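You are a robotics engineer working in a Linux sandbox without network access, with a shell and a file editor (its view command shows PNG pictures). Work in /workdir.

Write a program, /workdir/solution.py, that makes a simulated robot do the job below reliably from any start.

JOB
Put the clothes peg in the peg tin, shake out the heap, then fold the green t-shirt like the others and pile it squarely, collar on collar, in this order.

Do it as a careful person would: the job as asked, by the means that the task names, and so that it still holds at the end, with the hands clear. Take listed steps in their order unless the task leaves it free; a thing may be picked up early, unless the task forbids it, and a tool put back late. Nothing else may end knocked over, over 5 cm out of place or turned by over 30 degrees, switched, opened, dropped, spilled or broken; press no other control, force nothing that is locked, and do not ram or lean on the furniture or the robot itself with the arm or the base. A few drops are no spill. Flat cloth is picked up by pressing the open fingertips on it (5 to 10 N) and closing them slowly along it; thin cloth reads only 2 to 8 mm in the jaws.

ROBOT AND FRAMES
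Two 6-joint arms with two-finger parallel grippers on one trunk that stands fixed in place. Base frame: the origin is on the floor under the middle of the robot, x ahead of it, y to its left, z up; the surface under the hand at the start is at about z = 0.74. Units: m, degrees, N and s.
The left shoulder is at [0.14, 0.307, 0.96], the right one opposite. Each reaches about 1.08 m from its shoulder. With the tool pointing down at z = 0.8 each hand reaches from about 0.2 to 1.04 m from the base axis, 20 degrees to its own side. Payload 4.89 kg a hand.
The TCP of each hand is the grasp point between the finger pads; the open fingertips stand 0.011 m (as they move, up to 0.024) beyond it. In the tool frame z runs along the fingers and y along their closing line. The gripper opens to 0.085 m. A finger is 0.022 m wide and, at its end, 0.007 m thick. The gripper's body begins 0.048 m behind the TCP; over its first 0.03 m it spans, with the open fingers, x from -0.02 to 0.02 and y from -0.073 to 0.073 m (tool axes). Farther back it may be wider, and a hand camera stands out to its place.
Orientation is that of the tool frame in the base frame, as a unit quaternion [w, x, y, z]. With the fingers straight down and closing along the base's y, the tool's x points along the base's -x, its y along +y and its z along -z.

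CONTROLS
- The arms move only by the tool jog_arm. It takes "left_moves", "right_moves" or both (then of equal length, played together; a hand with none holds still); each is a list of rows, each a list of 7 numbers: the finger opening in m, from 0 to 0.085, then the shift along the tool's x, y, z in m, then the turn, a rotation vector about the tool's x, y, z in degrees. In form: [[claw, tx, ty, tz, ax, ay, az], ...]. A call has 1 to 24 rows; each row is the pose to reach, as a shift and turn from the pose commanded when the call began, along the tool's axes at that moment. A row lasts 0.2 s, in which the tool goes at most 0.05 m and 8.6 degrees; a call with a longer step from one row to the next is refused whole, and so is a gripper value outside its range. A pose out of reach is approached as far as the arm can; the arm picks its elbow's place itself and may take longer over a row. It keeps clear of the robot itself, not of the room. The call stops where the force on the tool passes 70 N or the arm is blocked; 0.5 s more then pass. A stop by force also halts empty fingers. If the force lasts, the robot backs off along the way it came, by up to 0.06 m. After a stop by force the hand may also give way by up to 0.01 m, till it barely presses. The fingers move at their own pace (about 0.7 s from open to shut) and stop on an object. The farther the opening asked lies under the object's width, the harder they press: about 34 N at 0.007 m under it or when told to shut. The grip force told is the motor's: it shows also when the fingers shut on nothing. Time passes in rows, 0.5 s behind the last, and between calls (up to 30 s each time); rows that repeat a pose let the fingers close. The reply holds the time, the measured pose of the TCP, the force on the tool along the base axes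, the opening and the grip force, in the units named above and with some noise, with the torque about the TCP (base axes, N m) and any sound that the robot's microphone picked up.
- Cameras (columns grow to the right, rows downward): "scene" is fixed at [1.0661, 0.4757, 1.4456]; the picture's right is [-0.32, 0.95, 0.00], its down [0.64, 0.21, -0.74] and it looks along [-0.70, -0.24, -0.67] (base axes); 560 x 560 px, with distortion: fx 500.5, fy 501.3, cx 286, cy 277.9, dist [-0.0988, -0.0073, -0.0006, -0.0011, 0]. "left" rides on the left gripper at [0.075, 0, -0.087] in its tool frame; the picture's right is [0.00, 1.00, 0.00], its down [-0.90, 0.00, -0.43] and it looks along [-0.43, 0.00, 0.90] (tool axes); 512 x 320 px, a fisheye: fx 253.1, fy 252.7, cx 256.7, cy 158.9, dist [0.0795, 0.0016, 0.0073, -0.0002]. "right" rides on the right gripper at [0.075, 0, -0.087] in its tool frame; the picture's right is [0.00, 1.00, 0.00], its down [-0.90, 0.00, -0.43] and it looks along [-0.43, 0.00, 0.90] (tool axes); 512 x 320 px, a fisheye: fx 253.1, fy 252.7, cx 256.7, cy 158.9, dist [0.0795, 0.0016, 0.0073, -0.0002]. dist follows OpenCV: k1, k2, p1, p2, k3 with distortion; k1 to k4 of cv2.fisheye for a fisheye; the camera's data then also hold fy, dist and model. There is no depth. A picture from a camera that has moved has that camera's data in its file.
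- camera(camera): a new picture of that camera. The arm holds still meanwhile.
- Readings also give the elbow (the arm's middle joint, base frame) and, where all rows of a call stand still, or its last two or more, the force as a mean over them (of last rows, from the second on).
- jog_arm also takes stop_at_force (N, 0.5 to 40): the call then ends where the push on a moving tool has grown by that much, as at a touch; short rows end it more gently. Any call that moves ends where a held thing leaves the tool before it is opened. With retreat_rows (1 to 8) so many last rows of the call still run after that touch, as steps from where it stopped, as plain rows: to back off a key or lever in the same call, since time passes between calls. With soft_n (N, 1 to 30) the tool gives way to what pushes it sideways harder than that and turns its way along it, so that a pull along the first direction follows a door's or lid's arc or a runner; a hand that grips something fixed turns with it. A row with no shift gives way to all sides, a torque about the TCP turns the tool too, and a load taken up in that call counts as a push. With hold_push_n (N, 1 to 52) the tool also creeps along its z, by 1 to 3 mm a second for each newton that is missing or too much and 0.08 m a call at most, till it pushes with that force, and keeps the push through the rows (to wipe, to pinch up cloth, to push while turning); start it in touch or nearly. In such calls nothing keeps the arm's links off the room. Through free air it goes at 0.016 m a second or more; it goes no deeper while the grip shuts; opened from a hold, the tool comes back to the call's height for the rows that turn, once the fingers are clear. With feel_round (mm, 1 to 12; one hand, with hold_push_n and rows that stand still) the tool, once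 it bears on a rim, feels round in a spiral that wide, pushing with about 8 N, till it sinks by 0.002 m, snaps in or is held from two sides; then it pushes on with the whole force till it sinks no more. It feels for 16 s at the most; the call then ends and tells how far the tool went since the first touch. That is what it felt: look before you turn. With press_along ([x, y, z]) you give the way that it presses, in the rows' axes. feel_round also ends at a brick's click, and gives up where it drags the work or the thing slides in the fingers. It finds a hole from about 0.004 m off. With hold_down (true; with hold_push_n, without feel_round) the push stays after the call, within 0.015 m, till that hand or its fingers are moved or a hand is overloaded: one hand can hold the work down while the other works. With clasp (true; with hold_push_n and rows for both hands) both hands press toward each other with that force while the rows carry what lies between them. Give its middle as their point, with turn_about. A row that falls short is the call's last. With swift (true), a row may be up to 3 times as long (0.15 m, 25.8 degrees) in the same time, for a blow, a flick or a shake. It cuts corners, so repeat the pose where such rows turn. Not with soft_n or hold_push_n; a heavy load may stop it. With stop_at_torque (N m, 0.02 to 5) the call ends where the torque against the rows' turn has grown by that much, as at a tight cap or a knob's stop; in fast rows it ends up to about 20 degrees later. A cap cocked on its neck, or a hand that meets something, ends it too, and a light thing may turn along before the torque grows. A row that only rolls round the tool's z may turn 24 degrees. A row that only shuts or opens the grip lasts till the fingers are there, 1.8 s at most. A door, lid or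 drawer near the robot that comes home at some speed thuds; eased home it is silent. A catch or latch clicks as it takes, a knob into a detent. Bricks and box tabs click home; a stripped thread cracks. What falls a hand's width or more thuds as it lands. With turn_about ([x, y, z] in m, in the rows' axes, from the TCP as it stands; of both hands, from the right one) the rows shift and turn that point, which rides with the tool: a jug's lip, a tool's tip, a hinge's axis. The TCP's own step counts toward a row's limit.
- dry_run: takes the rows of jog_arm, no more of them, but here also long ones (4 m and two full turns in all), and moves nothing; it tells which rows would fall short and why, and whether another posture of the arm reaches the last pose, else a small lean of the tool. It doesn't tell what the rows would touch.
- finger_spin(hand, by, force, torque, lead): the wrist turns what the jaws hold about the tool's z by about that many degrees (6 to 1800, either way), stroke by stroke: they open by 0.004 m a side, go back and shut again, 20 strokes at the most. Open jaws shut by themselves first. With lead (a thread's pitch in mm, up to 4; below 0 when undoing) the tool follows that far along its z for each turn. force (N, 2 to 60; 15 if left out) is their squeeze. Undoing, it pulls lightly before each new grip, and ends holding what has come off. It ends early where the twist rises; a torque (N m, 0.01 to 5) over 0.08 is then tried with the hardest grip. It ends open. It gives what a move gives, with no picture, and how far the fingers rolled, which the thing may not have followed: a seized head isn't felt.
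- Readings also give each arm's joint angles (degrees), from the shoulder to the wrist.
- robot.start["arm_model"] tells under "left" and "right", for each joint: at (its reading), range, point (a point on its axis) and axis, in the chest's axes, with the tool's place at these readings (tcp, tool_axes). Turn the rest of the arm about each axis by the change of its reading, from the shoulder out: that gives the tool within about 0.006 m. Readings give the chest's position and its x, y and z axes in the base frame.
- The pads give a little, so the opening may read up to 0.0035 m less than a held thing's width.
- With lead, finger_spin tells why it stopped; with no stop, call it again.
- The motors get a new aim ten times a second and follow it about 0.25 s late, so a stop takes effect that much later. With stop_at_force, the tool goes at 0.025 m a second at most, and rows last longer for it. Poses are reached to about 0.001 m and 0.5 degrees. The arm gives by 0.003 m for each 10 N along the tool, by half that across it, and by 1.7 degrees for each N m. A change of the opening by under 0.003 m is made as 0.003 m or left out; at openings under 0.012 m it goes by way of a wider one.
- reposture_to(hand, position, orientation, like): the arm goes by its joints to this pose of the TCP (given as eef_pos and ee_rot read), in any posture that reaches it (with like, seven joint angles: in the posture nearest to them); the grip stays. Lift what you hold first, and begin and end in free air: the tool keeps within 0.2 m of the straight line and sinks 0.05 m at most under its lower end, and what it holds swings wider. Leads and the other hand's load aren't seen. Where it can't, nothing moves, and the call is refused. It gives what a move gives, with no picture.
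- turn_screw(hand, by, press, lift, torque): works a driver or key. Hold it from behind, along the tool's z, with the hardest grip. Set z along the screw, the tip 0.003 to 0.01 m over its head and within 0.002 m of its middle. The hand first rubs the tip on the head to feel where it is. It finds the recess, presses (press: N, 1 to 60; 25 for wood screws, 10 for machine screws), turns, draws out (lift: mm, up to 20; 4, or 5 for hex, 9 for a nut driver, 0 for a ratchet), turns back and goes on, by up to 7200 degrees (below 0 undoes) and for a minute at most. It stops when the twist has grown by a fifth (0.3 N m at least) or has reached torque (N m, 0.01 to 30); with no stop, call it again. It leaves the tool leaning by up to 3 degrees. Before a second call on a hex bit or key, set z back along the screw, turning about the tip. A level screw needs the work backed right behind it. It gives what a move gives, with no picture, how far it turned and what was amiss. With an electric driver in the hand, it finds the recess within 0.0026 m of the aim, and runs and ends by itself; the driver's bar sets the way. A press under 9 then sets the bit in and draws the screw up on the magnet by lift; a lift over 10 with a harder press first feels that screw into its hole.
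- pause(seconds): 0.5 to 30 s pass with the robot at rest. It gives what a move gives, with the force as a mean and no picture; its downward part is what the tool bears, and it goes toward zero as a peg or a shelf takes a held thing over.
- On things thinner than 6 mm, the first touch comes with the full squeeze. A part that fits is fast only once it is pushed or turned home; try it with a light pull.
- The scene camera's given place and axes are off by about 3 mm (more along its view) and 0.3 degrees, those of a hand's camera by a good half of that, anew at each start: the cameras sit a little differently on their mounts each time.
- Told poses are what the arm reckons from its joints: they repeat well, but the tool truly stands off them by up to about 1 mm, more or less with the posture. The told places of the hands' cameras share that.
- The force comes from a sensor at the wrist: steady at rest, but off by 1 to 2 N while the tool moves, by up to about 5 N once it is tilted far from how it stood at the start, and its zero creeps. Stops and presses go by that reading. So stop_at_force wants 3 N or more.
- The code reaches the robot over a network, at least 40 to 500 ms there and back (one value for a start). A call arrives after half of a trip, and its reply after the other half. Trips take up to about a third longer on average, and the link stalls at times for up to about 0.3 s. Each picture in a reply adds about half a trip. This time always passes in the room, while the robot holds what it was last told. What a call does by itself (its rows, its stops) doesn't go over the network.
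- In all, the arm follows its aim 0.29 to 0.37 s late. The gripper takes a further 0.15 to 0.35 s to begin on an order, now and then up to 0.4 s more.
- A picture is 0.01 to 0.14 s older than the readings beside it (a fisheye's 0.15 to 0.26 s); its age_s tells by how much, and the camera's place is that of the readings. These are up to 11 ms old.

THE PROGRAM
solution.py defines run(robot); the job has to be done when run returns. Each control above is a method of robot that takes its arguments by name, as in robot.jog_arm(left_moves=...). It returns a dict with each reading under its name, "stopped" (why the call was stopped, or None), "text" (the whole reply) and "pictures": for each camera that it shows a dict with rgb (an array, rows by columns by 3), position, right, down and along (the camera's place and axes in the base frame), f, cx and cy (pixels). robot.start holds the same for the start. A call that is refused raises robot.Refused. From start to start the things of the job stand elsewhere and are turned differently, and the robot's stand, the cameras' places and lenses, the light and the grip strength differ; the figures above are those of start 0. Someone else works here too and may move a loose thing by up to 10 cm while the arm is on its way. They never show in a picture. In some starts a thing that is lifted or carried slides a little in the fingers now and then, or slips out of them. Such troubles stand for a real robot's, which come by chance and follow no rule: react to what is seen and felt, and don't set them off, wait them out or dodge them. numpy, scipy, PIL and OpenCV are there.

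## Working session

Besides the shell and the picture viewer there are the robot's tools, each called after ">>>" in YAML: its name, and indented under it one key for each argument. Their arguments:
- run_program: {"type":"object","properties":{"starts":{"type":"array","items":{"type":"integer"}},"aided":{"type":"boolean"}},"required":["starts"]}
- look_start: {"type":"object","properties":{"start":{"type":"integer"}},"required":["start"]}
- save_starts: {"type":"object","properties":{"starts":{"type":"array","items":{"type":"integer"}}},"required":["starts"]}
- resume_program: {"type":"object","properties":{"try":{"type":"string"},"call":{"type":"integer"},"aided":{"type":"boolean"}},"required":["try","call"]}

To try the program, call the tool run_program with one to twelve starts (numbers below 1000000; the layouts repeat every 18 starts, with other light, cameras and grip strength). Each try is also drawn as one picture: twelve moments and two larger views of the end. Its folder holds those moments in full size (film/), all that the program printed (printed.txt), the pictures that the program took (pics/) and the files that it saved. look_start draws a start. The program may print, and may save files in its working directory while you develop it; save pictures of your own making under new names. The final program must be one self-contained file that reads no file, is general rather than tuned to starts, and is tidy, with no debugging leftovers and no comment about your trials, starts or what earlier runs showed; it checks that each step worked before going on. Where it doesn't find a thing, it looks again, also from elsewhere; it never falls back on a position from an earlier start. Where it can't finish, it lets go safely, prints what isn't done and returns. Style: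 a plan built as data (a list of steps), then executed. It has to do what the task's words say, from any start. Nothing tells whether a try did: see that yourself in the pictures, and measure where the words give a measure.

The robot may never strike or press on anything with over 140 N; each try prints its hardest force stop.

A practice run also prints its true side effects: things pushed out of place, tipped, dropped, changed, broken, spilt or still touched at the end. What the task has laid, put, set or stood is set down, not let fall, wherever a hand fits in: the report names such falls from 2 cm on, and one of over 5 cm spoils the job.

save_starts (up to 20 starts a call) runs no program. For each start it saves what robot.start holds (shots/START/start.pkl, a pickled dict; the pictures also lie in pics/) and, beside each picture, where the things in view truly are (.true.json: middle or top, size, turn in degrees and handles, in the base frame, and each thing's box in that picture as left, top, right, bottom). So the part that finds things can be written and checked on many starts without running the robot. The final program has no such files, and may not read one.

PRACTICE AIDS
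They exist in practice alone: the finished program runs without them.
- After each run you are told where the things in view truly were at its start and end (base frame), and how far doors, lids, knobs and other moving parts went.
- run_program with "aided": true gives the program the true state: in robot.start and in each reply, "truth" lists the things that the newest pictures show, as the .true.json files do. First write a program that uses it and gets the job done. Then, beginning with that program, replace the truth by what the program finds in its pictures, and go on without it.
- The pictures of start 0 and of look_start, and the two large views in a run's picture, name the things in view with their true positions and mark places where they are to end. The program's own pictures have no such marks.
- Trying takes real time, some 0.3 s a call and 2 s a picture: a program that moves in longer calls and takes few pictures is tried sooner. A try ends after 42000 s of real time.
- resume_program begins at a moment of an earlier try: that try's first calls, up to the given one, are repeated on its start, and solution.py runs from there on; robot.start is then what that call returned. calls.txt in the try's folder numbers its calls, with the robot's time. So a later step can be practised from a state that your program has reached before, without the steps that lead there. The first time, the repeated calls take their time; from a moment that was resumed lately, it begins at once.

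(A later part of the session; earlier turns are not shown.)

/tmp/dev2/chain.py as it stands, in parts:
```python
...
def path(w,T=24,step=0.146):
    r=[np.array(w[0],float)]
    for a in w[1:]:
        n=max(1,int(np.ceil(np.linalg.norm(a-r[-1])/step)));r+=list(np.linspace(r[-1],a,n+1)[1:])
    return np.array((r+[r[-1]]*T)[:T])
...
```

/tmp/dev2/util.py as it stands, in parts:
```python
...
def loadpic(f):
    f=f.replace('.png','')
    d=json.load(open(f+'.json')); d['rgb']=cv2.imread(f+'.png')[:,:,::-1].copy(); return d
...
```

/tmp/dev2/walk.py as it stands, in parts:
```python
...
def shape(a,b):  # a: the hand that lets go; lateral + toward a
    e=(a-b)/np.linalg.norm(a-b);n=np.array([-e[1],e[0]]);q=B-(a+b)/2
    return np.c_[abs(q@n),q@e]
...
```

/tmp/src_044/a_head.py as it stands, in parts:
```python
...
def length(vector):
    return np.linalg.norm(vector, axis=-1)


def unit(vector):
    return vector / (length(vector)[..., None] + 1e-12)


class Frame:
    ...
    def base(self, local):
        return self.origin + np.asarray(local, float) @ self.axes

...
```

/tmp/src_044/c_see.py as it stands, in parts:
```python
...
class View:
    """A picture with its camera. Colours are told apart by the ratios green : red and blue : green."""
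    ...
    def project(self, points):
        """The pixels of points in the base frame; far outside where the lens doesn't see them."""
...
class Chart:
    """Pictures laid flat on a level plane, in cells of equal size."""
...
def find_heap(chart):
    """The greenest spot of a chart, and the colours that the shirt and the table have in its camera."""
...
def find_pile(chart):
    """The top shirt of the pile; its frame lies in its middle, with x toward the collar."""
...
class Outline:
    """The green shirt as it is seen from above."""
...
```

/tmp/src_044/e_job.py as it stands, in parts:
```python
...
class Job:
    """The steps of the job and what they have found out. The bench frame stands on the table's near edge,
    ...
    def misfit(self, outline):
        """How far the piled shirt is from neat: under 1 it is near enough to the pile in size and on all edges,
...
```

```bash
cd /workdir; cat dev/fin.py; python3 dev/fin.py runs/044_start*
```

```text
# measures the end state of final-build runs from the program's own pictures
import sys; sys.path.insert(0,'/workdir/dev')
from edge import *
ims=[];side=[]
for d in sys.argv[1:]:
    P=sorted(glob.glob(d+'/pics/*.png'),key=lambda p:int(os.path.basename(p).split('_')[0]))
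    R=[p for p in P if 'right' in p][1:];Lf=[p for p in P if 'left' in p][1:]
    tints={}
    for h,F in (('right',R),('left',Lf)):
        heap=find_heap(Chart([View(loadpic(d+'/pics/001_scene.png'))],0.8,[0.7,0],np.array([0.38,0.5]),0.005))[0]
        tints[h]=next(filter(None,(find_heap(Chart([View(loadpic(f))],0.8,heap,0.3,0.005))[1] for f in F[:3])))
    last=View(loadpic(R[-1]),True,tints['right'])
    ax=last.axes; T=None
    tz=unit(0.90*ax[2]-0.43*ax[1]);tx=unit(-0.90*ax[1]-0.43*ax[2])
    tip=last.eye-0.075*tx+(0.087+0.024)*tz;T=tip[2]-0.42
    pile=None
    for p in R[::-1]:
        v=View(loadpic(p),True,tints['right'])
        if length(v.eye-last.eye)<0.06:
            pile=find_pile(Chart([v],T+0.035,[0.52,tip[1]],0.42))
            if pile: break
    if not pile: print(d,'no pile');continue
    o=Outline(Chart([last],T+0.05,pile.frame.origin,0.45,0.002))
    size=np.array([pile.length,pile.width])+ROUNDED_EDGES;loc=pile.frame.local(o.points)
    edges=np.array([loc.min(0)+size/2,loc.max(0)-size/2]);bx,bs=bounding_box(o.points)
    cuts=[o.cuts(bx,a,np.linspace(-.45,.45,31)*bs[a])*[-1,1] for a in(0,1)]
    so=np.nanmax(cuts,axis=1)-np.nanpercentile(cuts,75,axis=1)
    cl=View(loadpic(Lf[-2]),True,tints['left']).shirt_on(upright_grid(Frame(pile.frame.base([-0.08,0]),pile.frame.angle+90),T+0.04,0.12))
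    print(d[-8:],'size',bs,'pile',size,'edges mm',(edges.ravel()*1000).round(),'out',round(so.max()*1000),'turn',round(wrap(bx.angle-pile.frame.angle,180),1),'fill',round(o.area/bs.prod(),3),'top',None if cl is None else round(cl[:,2].max()-T-0.04,3))
    g=np.stack(np.meshgrid(np.linspace(.22,-.22,400),np.linspace(.176,-.176,320),indexing='ij'),-1)
    pts=np.dstack([pile.frame.base(g),np.full(g.shape[:2],T+0.05)])
    im=cv2.remap(last.rgb,last.project(pts),None,cv2.INTER_CUBIC);im=(255*(np.clip(im,0,255)/255)**0.7).astype(np.uint8)
    q=((np.array([.176,.22])-size[::-1]/2)/0.0011).astype(int);cv2.rectangle(im,tuple(map(int,q)),(int(320-q[0]),int(400-q[1])),(255,0,0),1)
    cv2.putText(im,d.split('start')[1],(5,15),0,0.55,(0,0,0),2);ims.append(im)
while len(ims)%4: ims.append(ims[0]*0)
cv2.imwrite('/workdir/dev/v.png',np.vstack([np.hstack(ims[i:i+4]) for i in range(0,len(ims),4)])[...,::-1])
start222 size [0.366 0.28 ] pile [0.359 0.274] edges mm [-2. -7.  6. -1.] out 11 turn -0.3 fill 0.939 top 0.037
start223 size [0.368 0.289] pile [0.364 0.276] edges mm [-11.  -5.  -1.   4.] out 8 turn 1.9 fill 0.913 top 0.049
start224 size [0.364 0.274] pile [0.361 0.274] edges mm [-5. -0. -0.  1.] out 11 turn 1.7 fill 0.912 top 0.057
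start225 size [0.368 0.277] pile [0.362 0.276] edges mm [-4. -5.  2. -3.] out 11 turn 0.4 fill 0.937 top 0.039
start226 size [0.364 0.287] pile [0.361 0.276] edges mm [-11.   1.  -9.  15.] out 9 turn -0.8 fill 0.918 top 0.039
start227 size [0.359 0.285] pile [0.359 0.275] edges mm [-2.  0.  2. 11.] out 13 turn -1.2 fill 0.917 top 0.046
start228 size [0.367 0.277] pile [0.36  0.275] edges mm [-2. -1.  5.  2.] out 11 turn -0.0 fill 0.929 top 0.042
start229 size [0.359 0.273] pile [0.358 0.274] edges mm [2. 2. 5. 3.] out 5 turn -0.5 fill 0.938 top 0.049
start230 size [0.363 0.284] pile [0.364 0.278] edges mm [-11.   3. -11.   9.] out 10 turn 0.0 fill 0.93 top 0.022
start231 size [0.357 0.282] pile [0.358 0.274] edges mm [-5. -3. -2.  8.] out 9 turn 1.4 fill 0.939 top 0.04
start232 size [0.378 0.285] pile [0.367 0.278] edges mm [-4. -4.  5.  8.] out 13 turn -1.8 fill 0.918 top 0.035
start233 size [0.367 0.274] pile [0.36  0.275] edges mm [-8.  3. -1.  5.] out 12 turn -0.9 fill 0.933 top 0.037
```

View /workdir/dev/v.png

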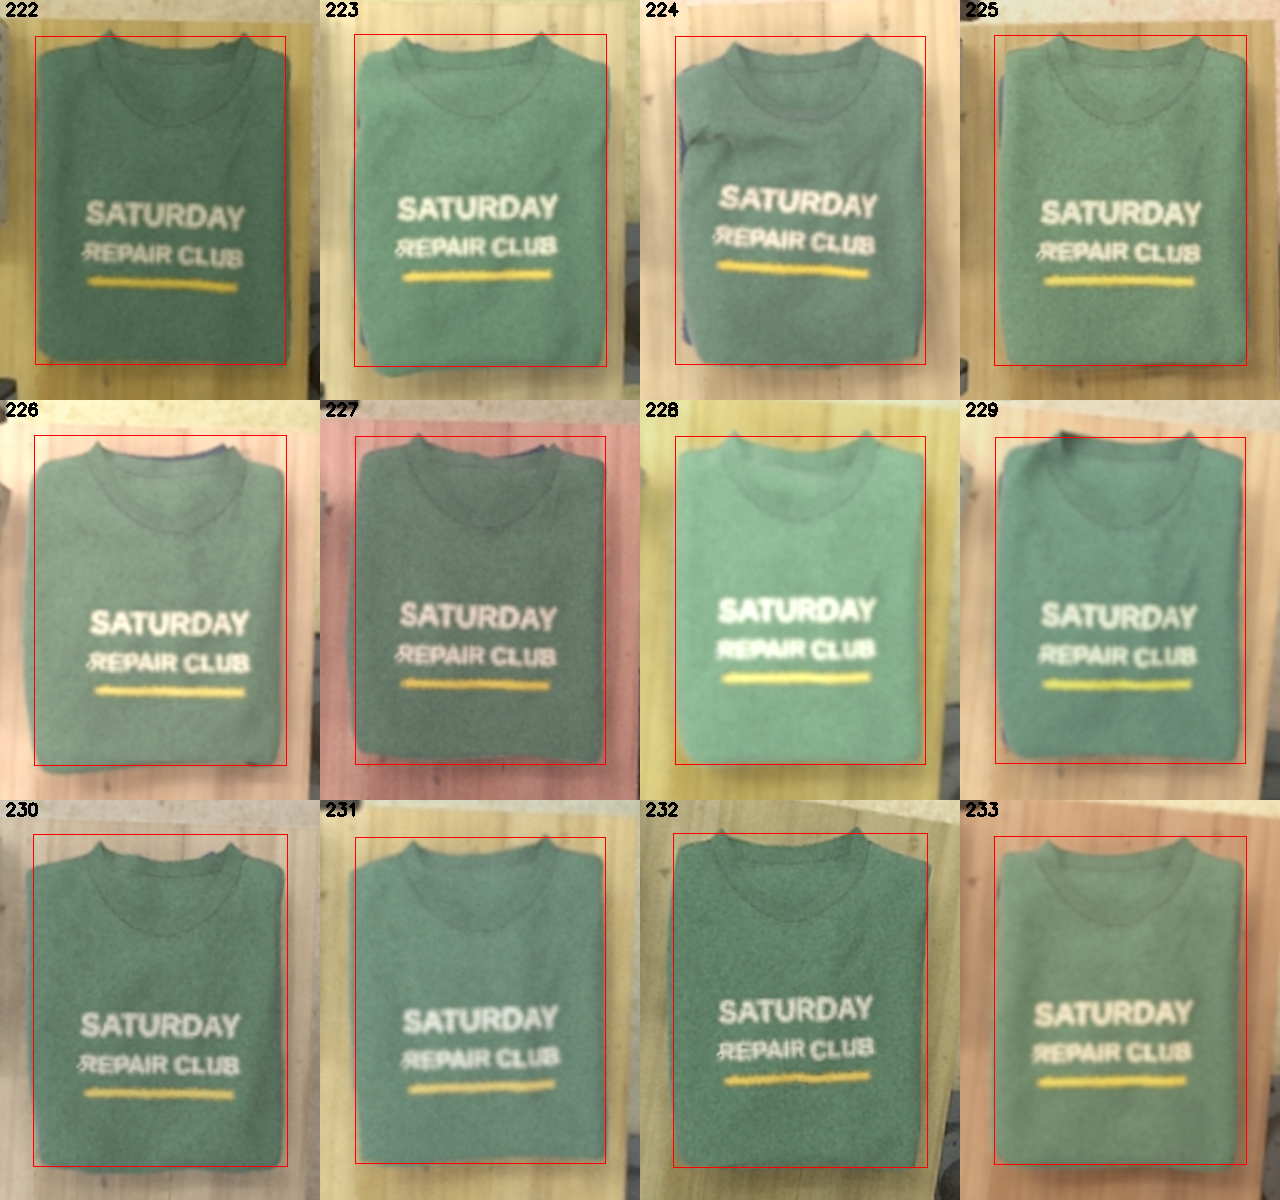

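```bash
cd /workdir && F=""; for s in 222 223 224 225 226 227 228 229 230 231 232 233; do F="$F $(ls runs/044_start$s/pics/*_left.png | sort -t/ -k4 -n | tail -2 | head -1)"; done; python3 dev/mont.py 3 512 320 $F; cmp solution.py /tmp/final_044.py && echo same
```

```text
same
```

View /workdir/dev/v.png

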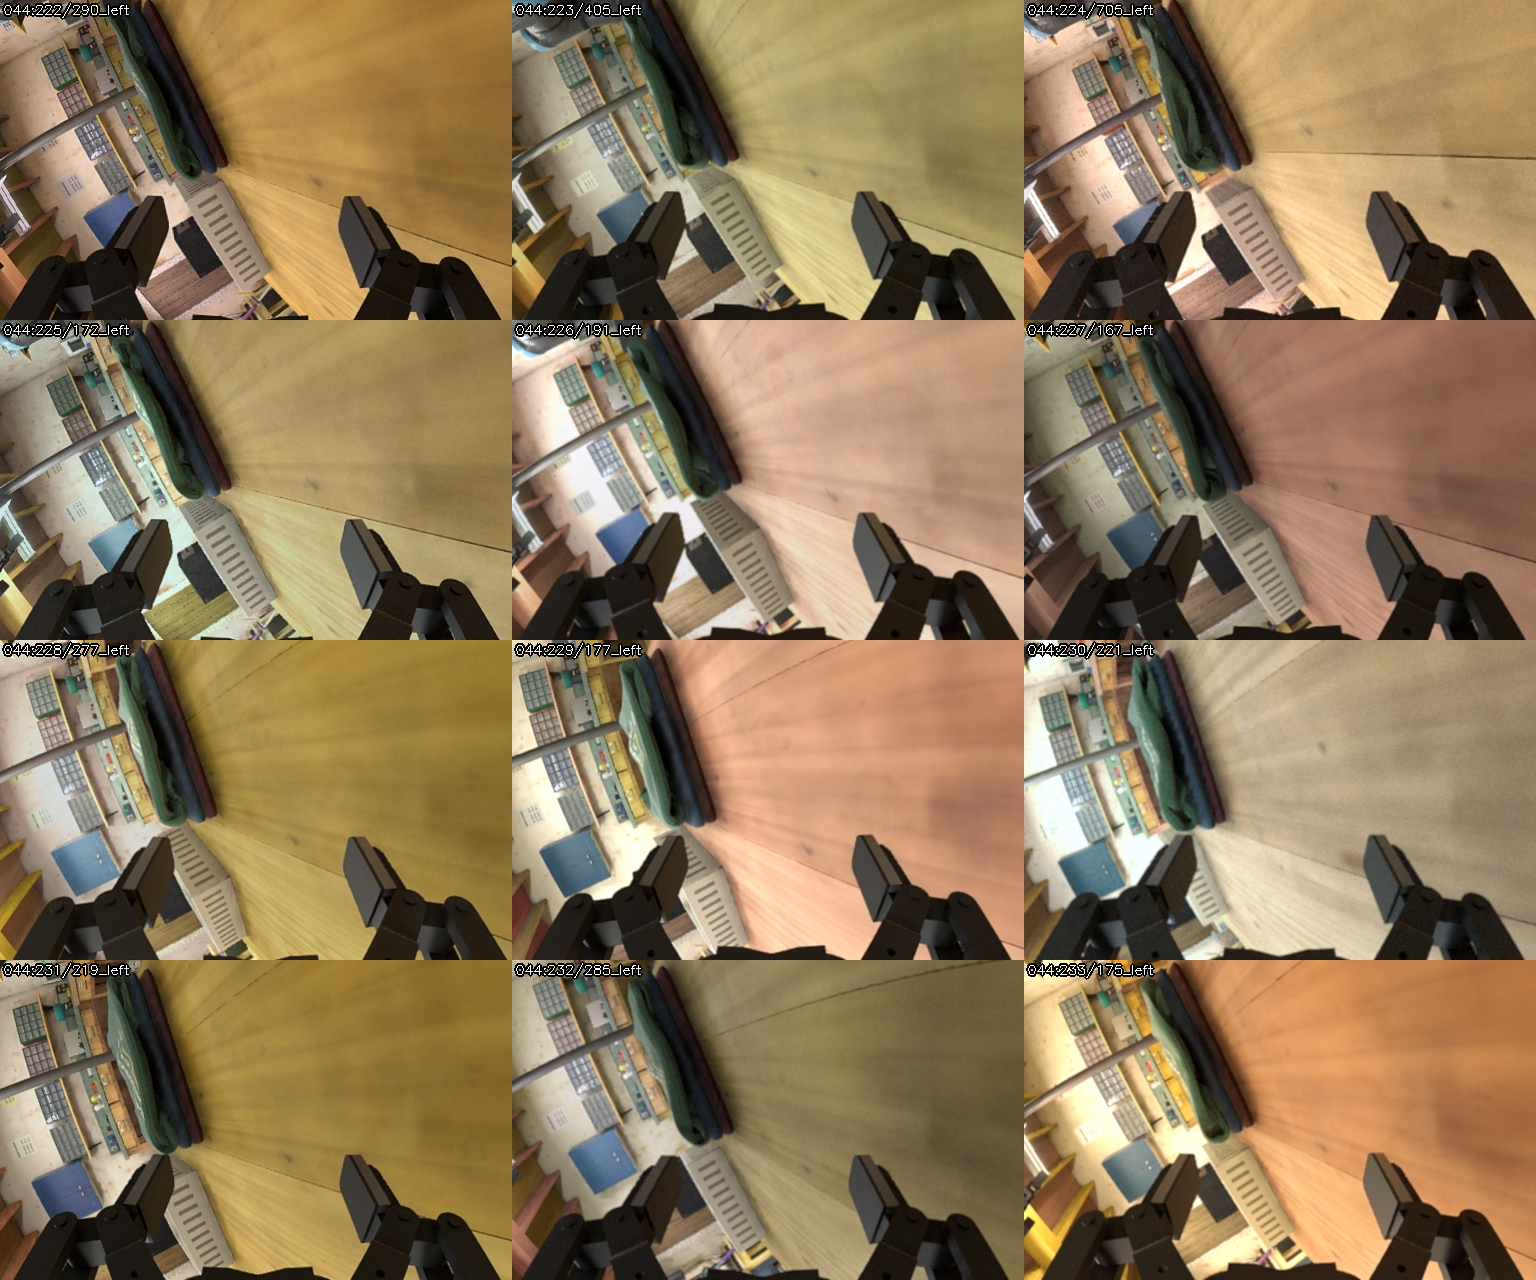

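```bash
cd /workdir && cat > dev/refolds.py <<'EOF'
import sys; sys.path.insert(0,'/workdir/dev')
from edge import *
rows=[]
for d in sys.argv[1:]:
    P=sorted(glob.glob(d+'/pics/*.png'),key=lambda p:int(os.path.basename(p).split('_')[0]))
    R=[p for p in P if 'right' in p][1:]
    heap=find_heap(Chart([View(loadpic(d+'/pics/001_scene.png'))],0.8,[0.7,0],np.array([0.38,0.5]),0.005))[0]
    tint=next(filter(None,(find_heap(Chart([View(loadpic(f))],0.8,heap,0.3,0.005))[1] for f in R[:3])))
    last=View(loadpic(R[-1]),True,tint);ax=last.axes
    tz=unit(0.90*ax[2]-0.43*ax[1]);tx=unit(-0.90*ax[1]-0.43*ax[2])
    tip=last.eye-0.075*tx+(0.087+0.024)*tz;T=tip[2]-0.42
    pile=None;ims=[]
    for p in R:
        v=View(loadpic(p),True,tint)
        if length(v.eye-last.eye)>0.06: continue
        q=find_pile(Chart([v],T+0.035,[0.52,tip[1]],0.42))
        if q: pile=q;fresh=True;continue
        if not pile: continue
        try:o=Outline(Chart([v],T+0.05,pile.frame.origin,0.45,0.002))
        except Setback: continue
        out=[];globals()['DBG']=None
        import u; u.DBG=lambda *a: out.append(a)
        m=Job.misfit(types.SimpleNamespace(pile=pile),o)
        print(d[-3:],os.path.basename(p)[:3],'*' if fresh else ' ',round(m,2),*[np.round(x,3) for x in out[0][1:]])
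        g=np.stack(np.meshgrid(np.linspace(.24,-.24,240),np.linspace(.2,-.2,200),indexing='ij'),-1)
        im=cv2.remap(v.rgb,v.project(np.dstack([pile.frame.base(g),np.full(g.shape[:2],T+0.05)])),None,cv2.INTER_CUBIC);im=(255*(np.clip(im,0,255)/255)**0.7).astype(np.uint8)
        cv2.putText(im,f"{d[-3:]}{'*'*fresh} {m:.2f}",(5,15),0,0.5,(0,0,0),2);ims.append(im);fresh=False
    rows+=ims
while len(rows)%8: rows.append(rows[0]*0)
cv2.imwrite('/workdir/dev/v.png',np.vstack([np.hstack(rows[i:i+8]) for i in range(0,len(rows),8)])[...,::-1])
EOF
python3 dev/refolds.py runs/044_start*
```

```text
222 147 * 1.27 0.923 [-3 -7  5 -3] [7 4] [ 2  1 10  2] [32  9] -0.174
222 287 * 0.74 0.939 [-2 -7  6 -1] [7 7] [ 1  2 11  2] [16  7] -0.315
223 284 * 1.1 0.919 [-10  -6   7  -1] [18  5] [ 3  1 12  4] [16 12] -0.446
223 297   2.75 0.865 [-48   0  -1  10] [44  6] [ 4  2 12 17] [13 34] 2.567
223 402 * 1.03 0.913 [-11  -5  -1   4] [ 4 13] [1 5 8 2] [22 22] 1.87
224 592 * 1.24 0.922 [-6 -7 -8 -4] [-4  0] [1 1 6 2] [31 19] -1.639
224 604   1.51 0.895 [-10  -1  13  10] [24  8] [ 2  1 15  6] [34 25] -1.59
224 617   2.08 0.904 [-36  -1  -4   6] [33  4] [ 2  0 10  6] [14 38] -0.91
224 702 * 1.03 0.912 [-5  0  0  1] [3 0] [ 1  4 11  2] [24 22] 1.742
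225 169 * 0.74 0.937 [-4 -5  2 -3] [6 1] [ 1  1 11  2] [15 10] 0.414
226 175 * 1.24 0.922 [-1  0 -1  4] [1 0] [2 1 9 6] [31 17] -1.246
226 188   0.96 0.918 [-11   1  -9  15] [ 2 11] [2 2 9 6] [24 18] -0.772
227 164 * 0.98 0.917 [-2  0  2 11] [ 1 11] [ 2  2 13  3] [22  7] -1.176
228 148 * 5.12 0.855 [-74   2   8  -5] [82 -7] [ 2  2 11 23] [33 68] 0.221
228 274 * 0.83 0.929 [-2 -1  5  2] [7 3] [ 1  4 11  1] [20 12] -0.045
229 174 * 0.9 0.938 [2 2 5 3] [1 0] [1 2 5 2] [23  8] -0.524
230 233 * 0.94 0.93 [-11   3 -11   9] [0 6] [ 1  1 10  3] [23 13] 0.037
231 216 * 0.72 0.939 [-5 -3 -2  8] [-1  8] [2 0 9 3] [16  9] 1.389
232 158 * 1.65 0.894 [-15  -2  -5   4] [11  4] [ 3  1 10  5] [41 21] -0.494
232 269 * 1.26 0.906 [-16  -5   2   0] [20  1] [ 1  1 16  4] [20 18] -1.115
232 282   0.96 0.918 [-4 -4  5  8] [11  8] [ 2  2 13  2] [23 12] -1.79
233 172 * 0.79 0.933 [-8  3 -1  5] [ 7 -1] [ 1  2 12  1] [17 10] -0.932
```

View /workdir/dev/v.png

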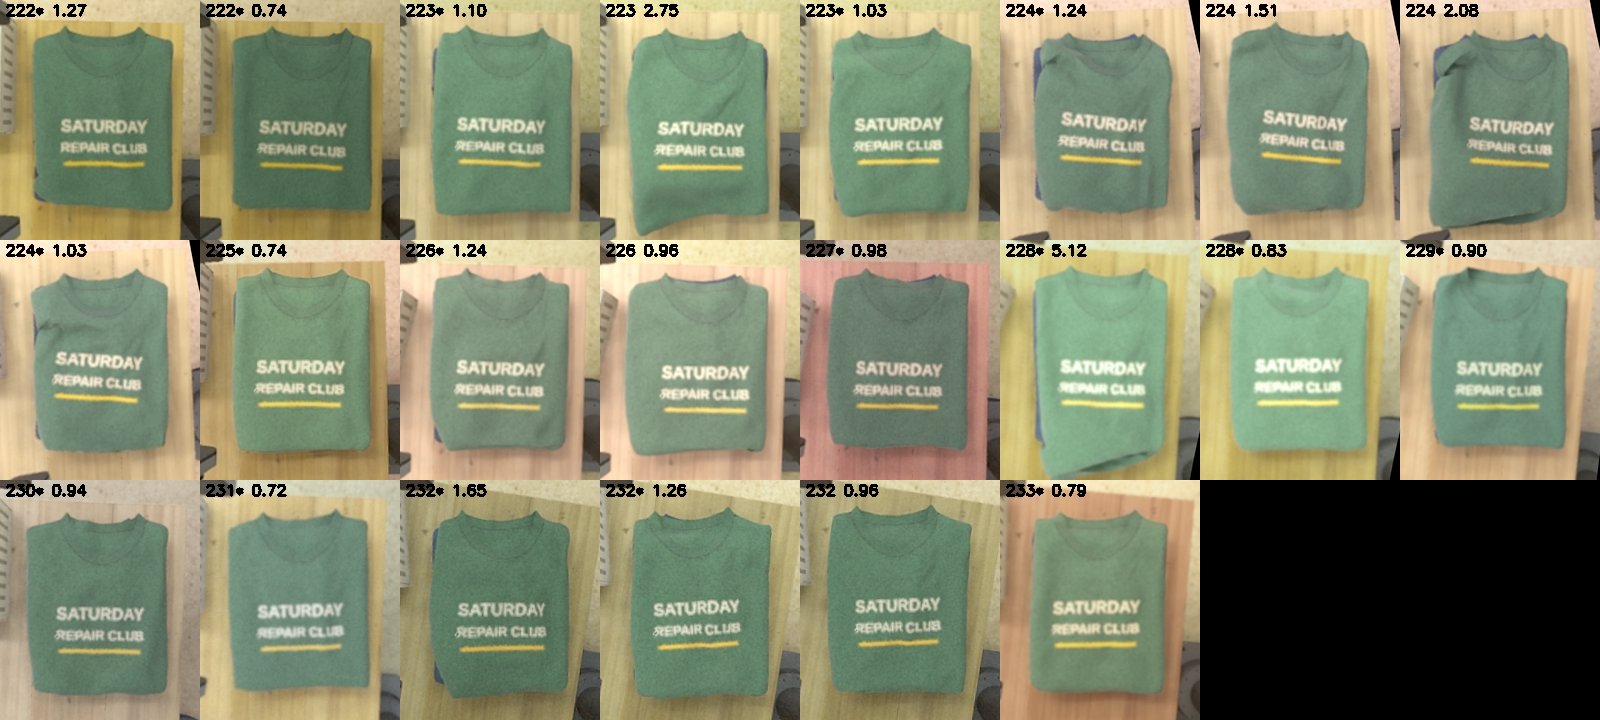

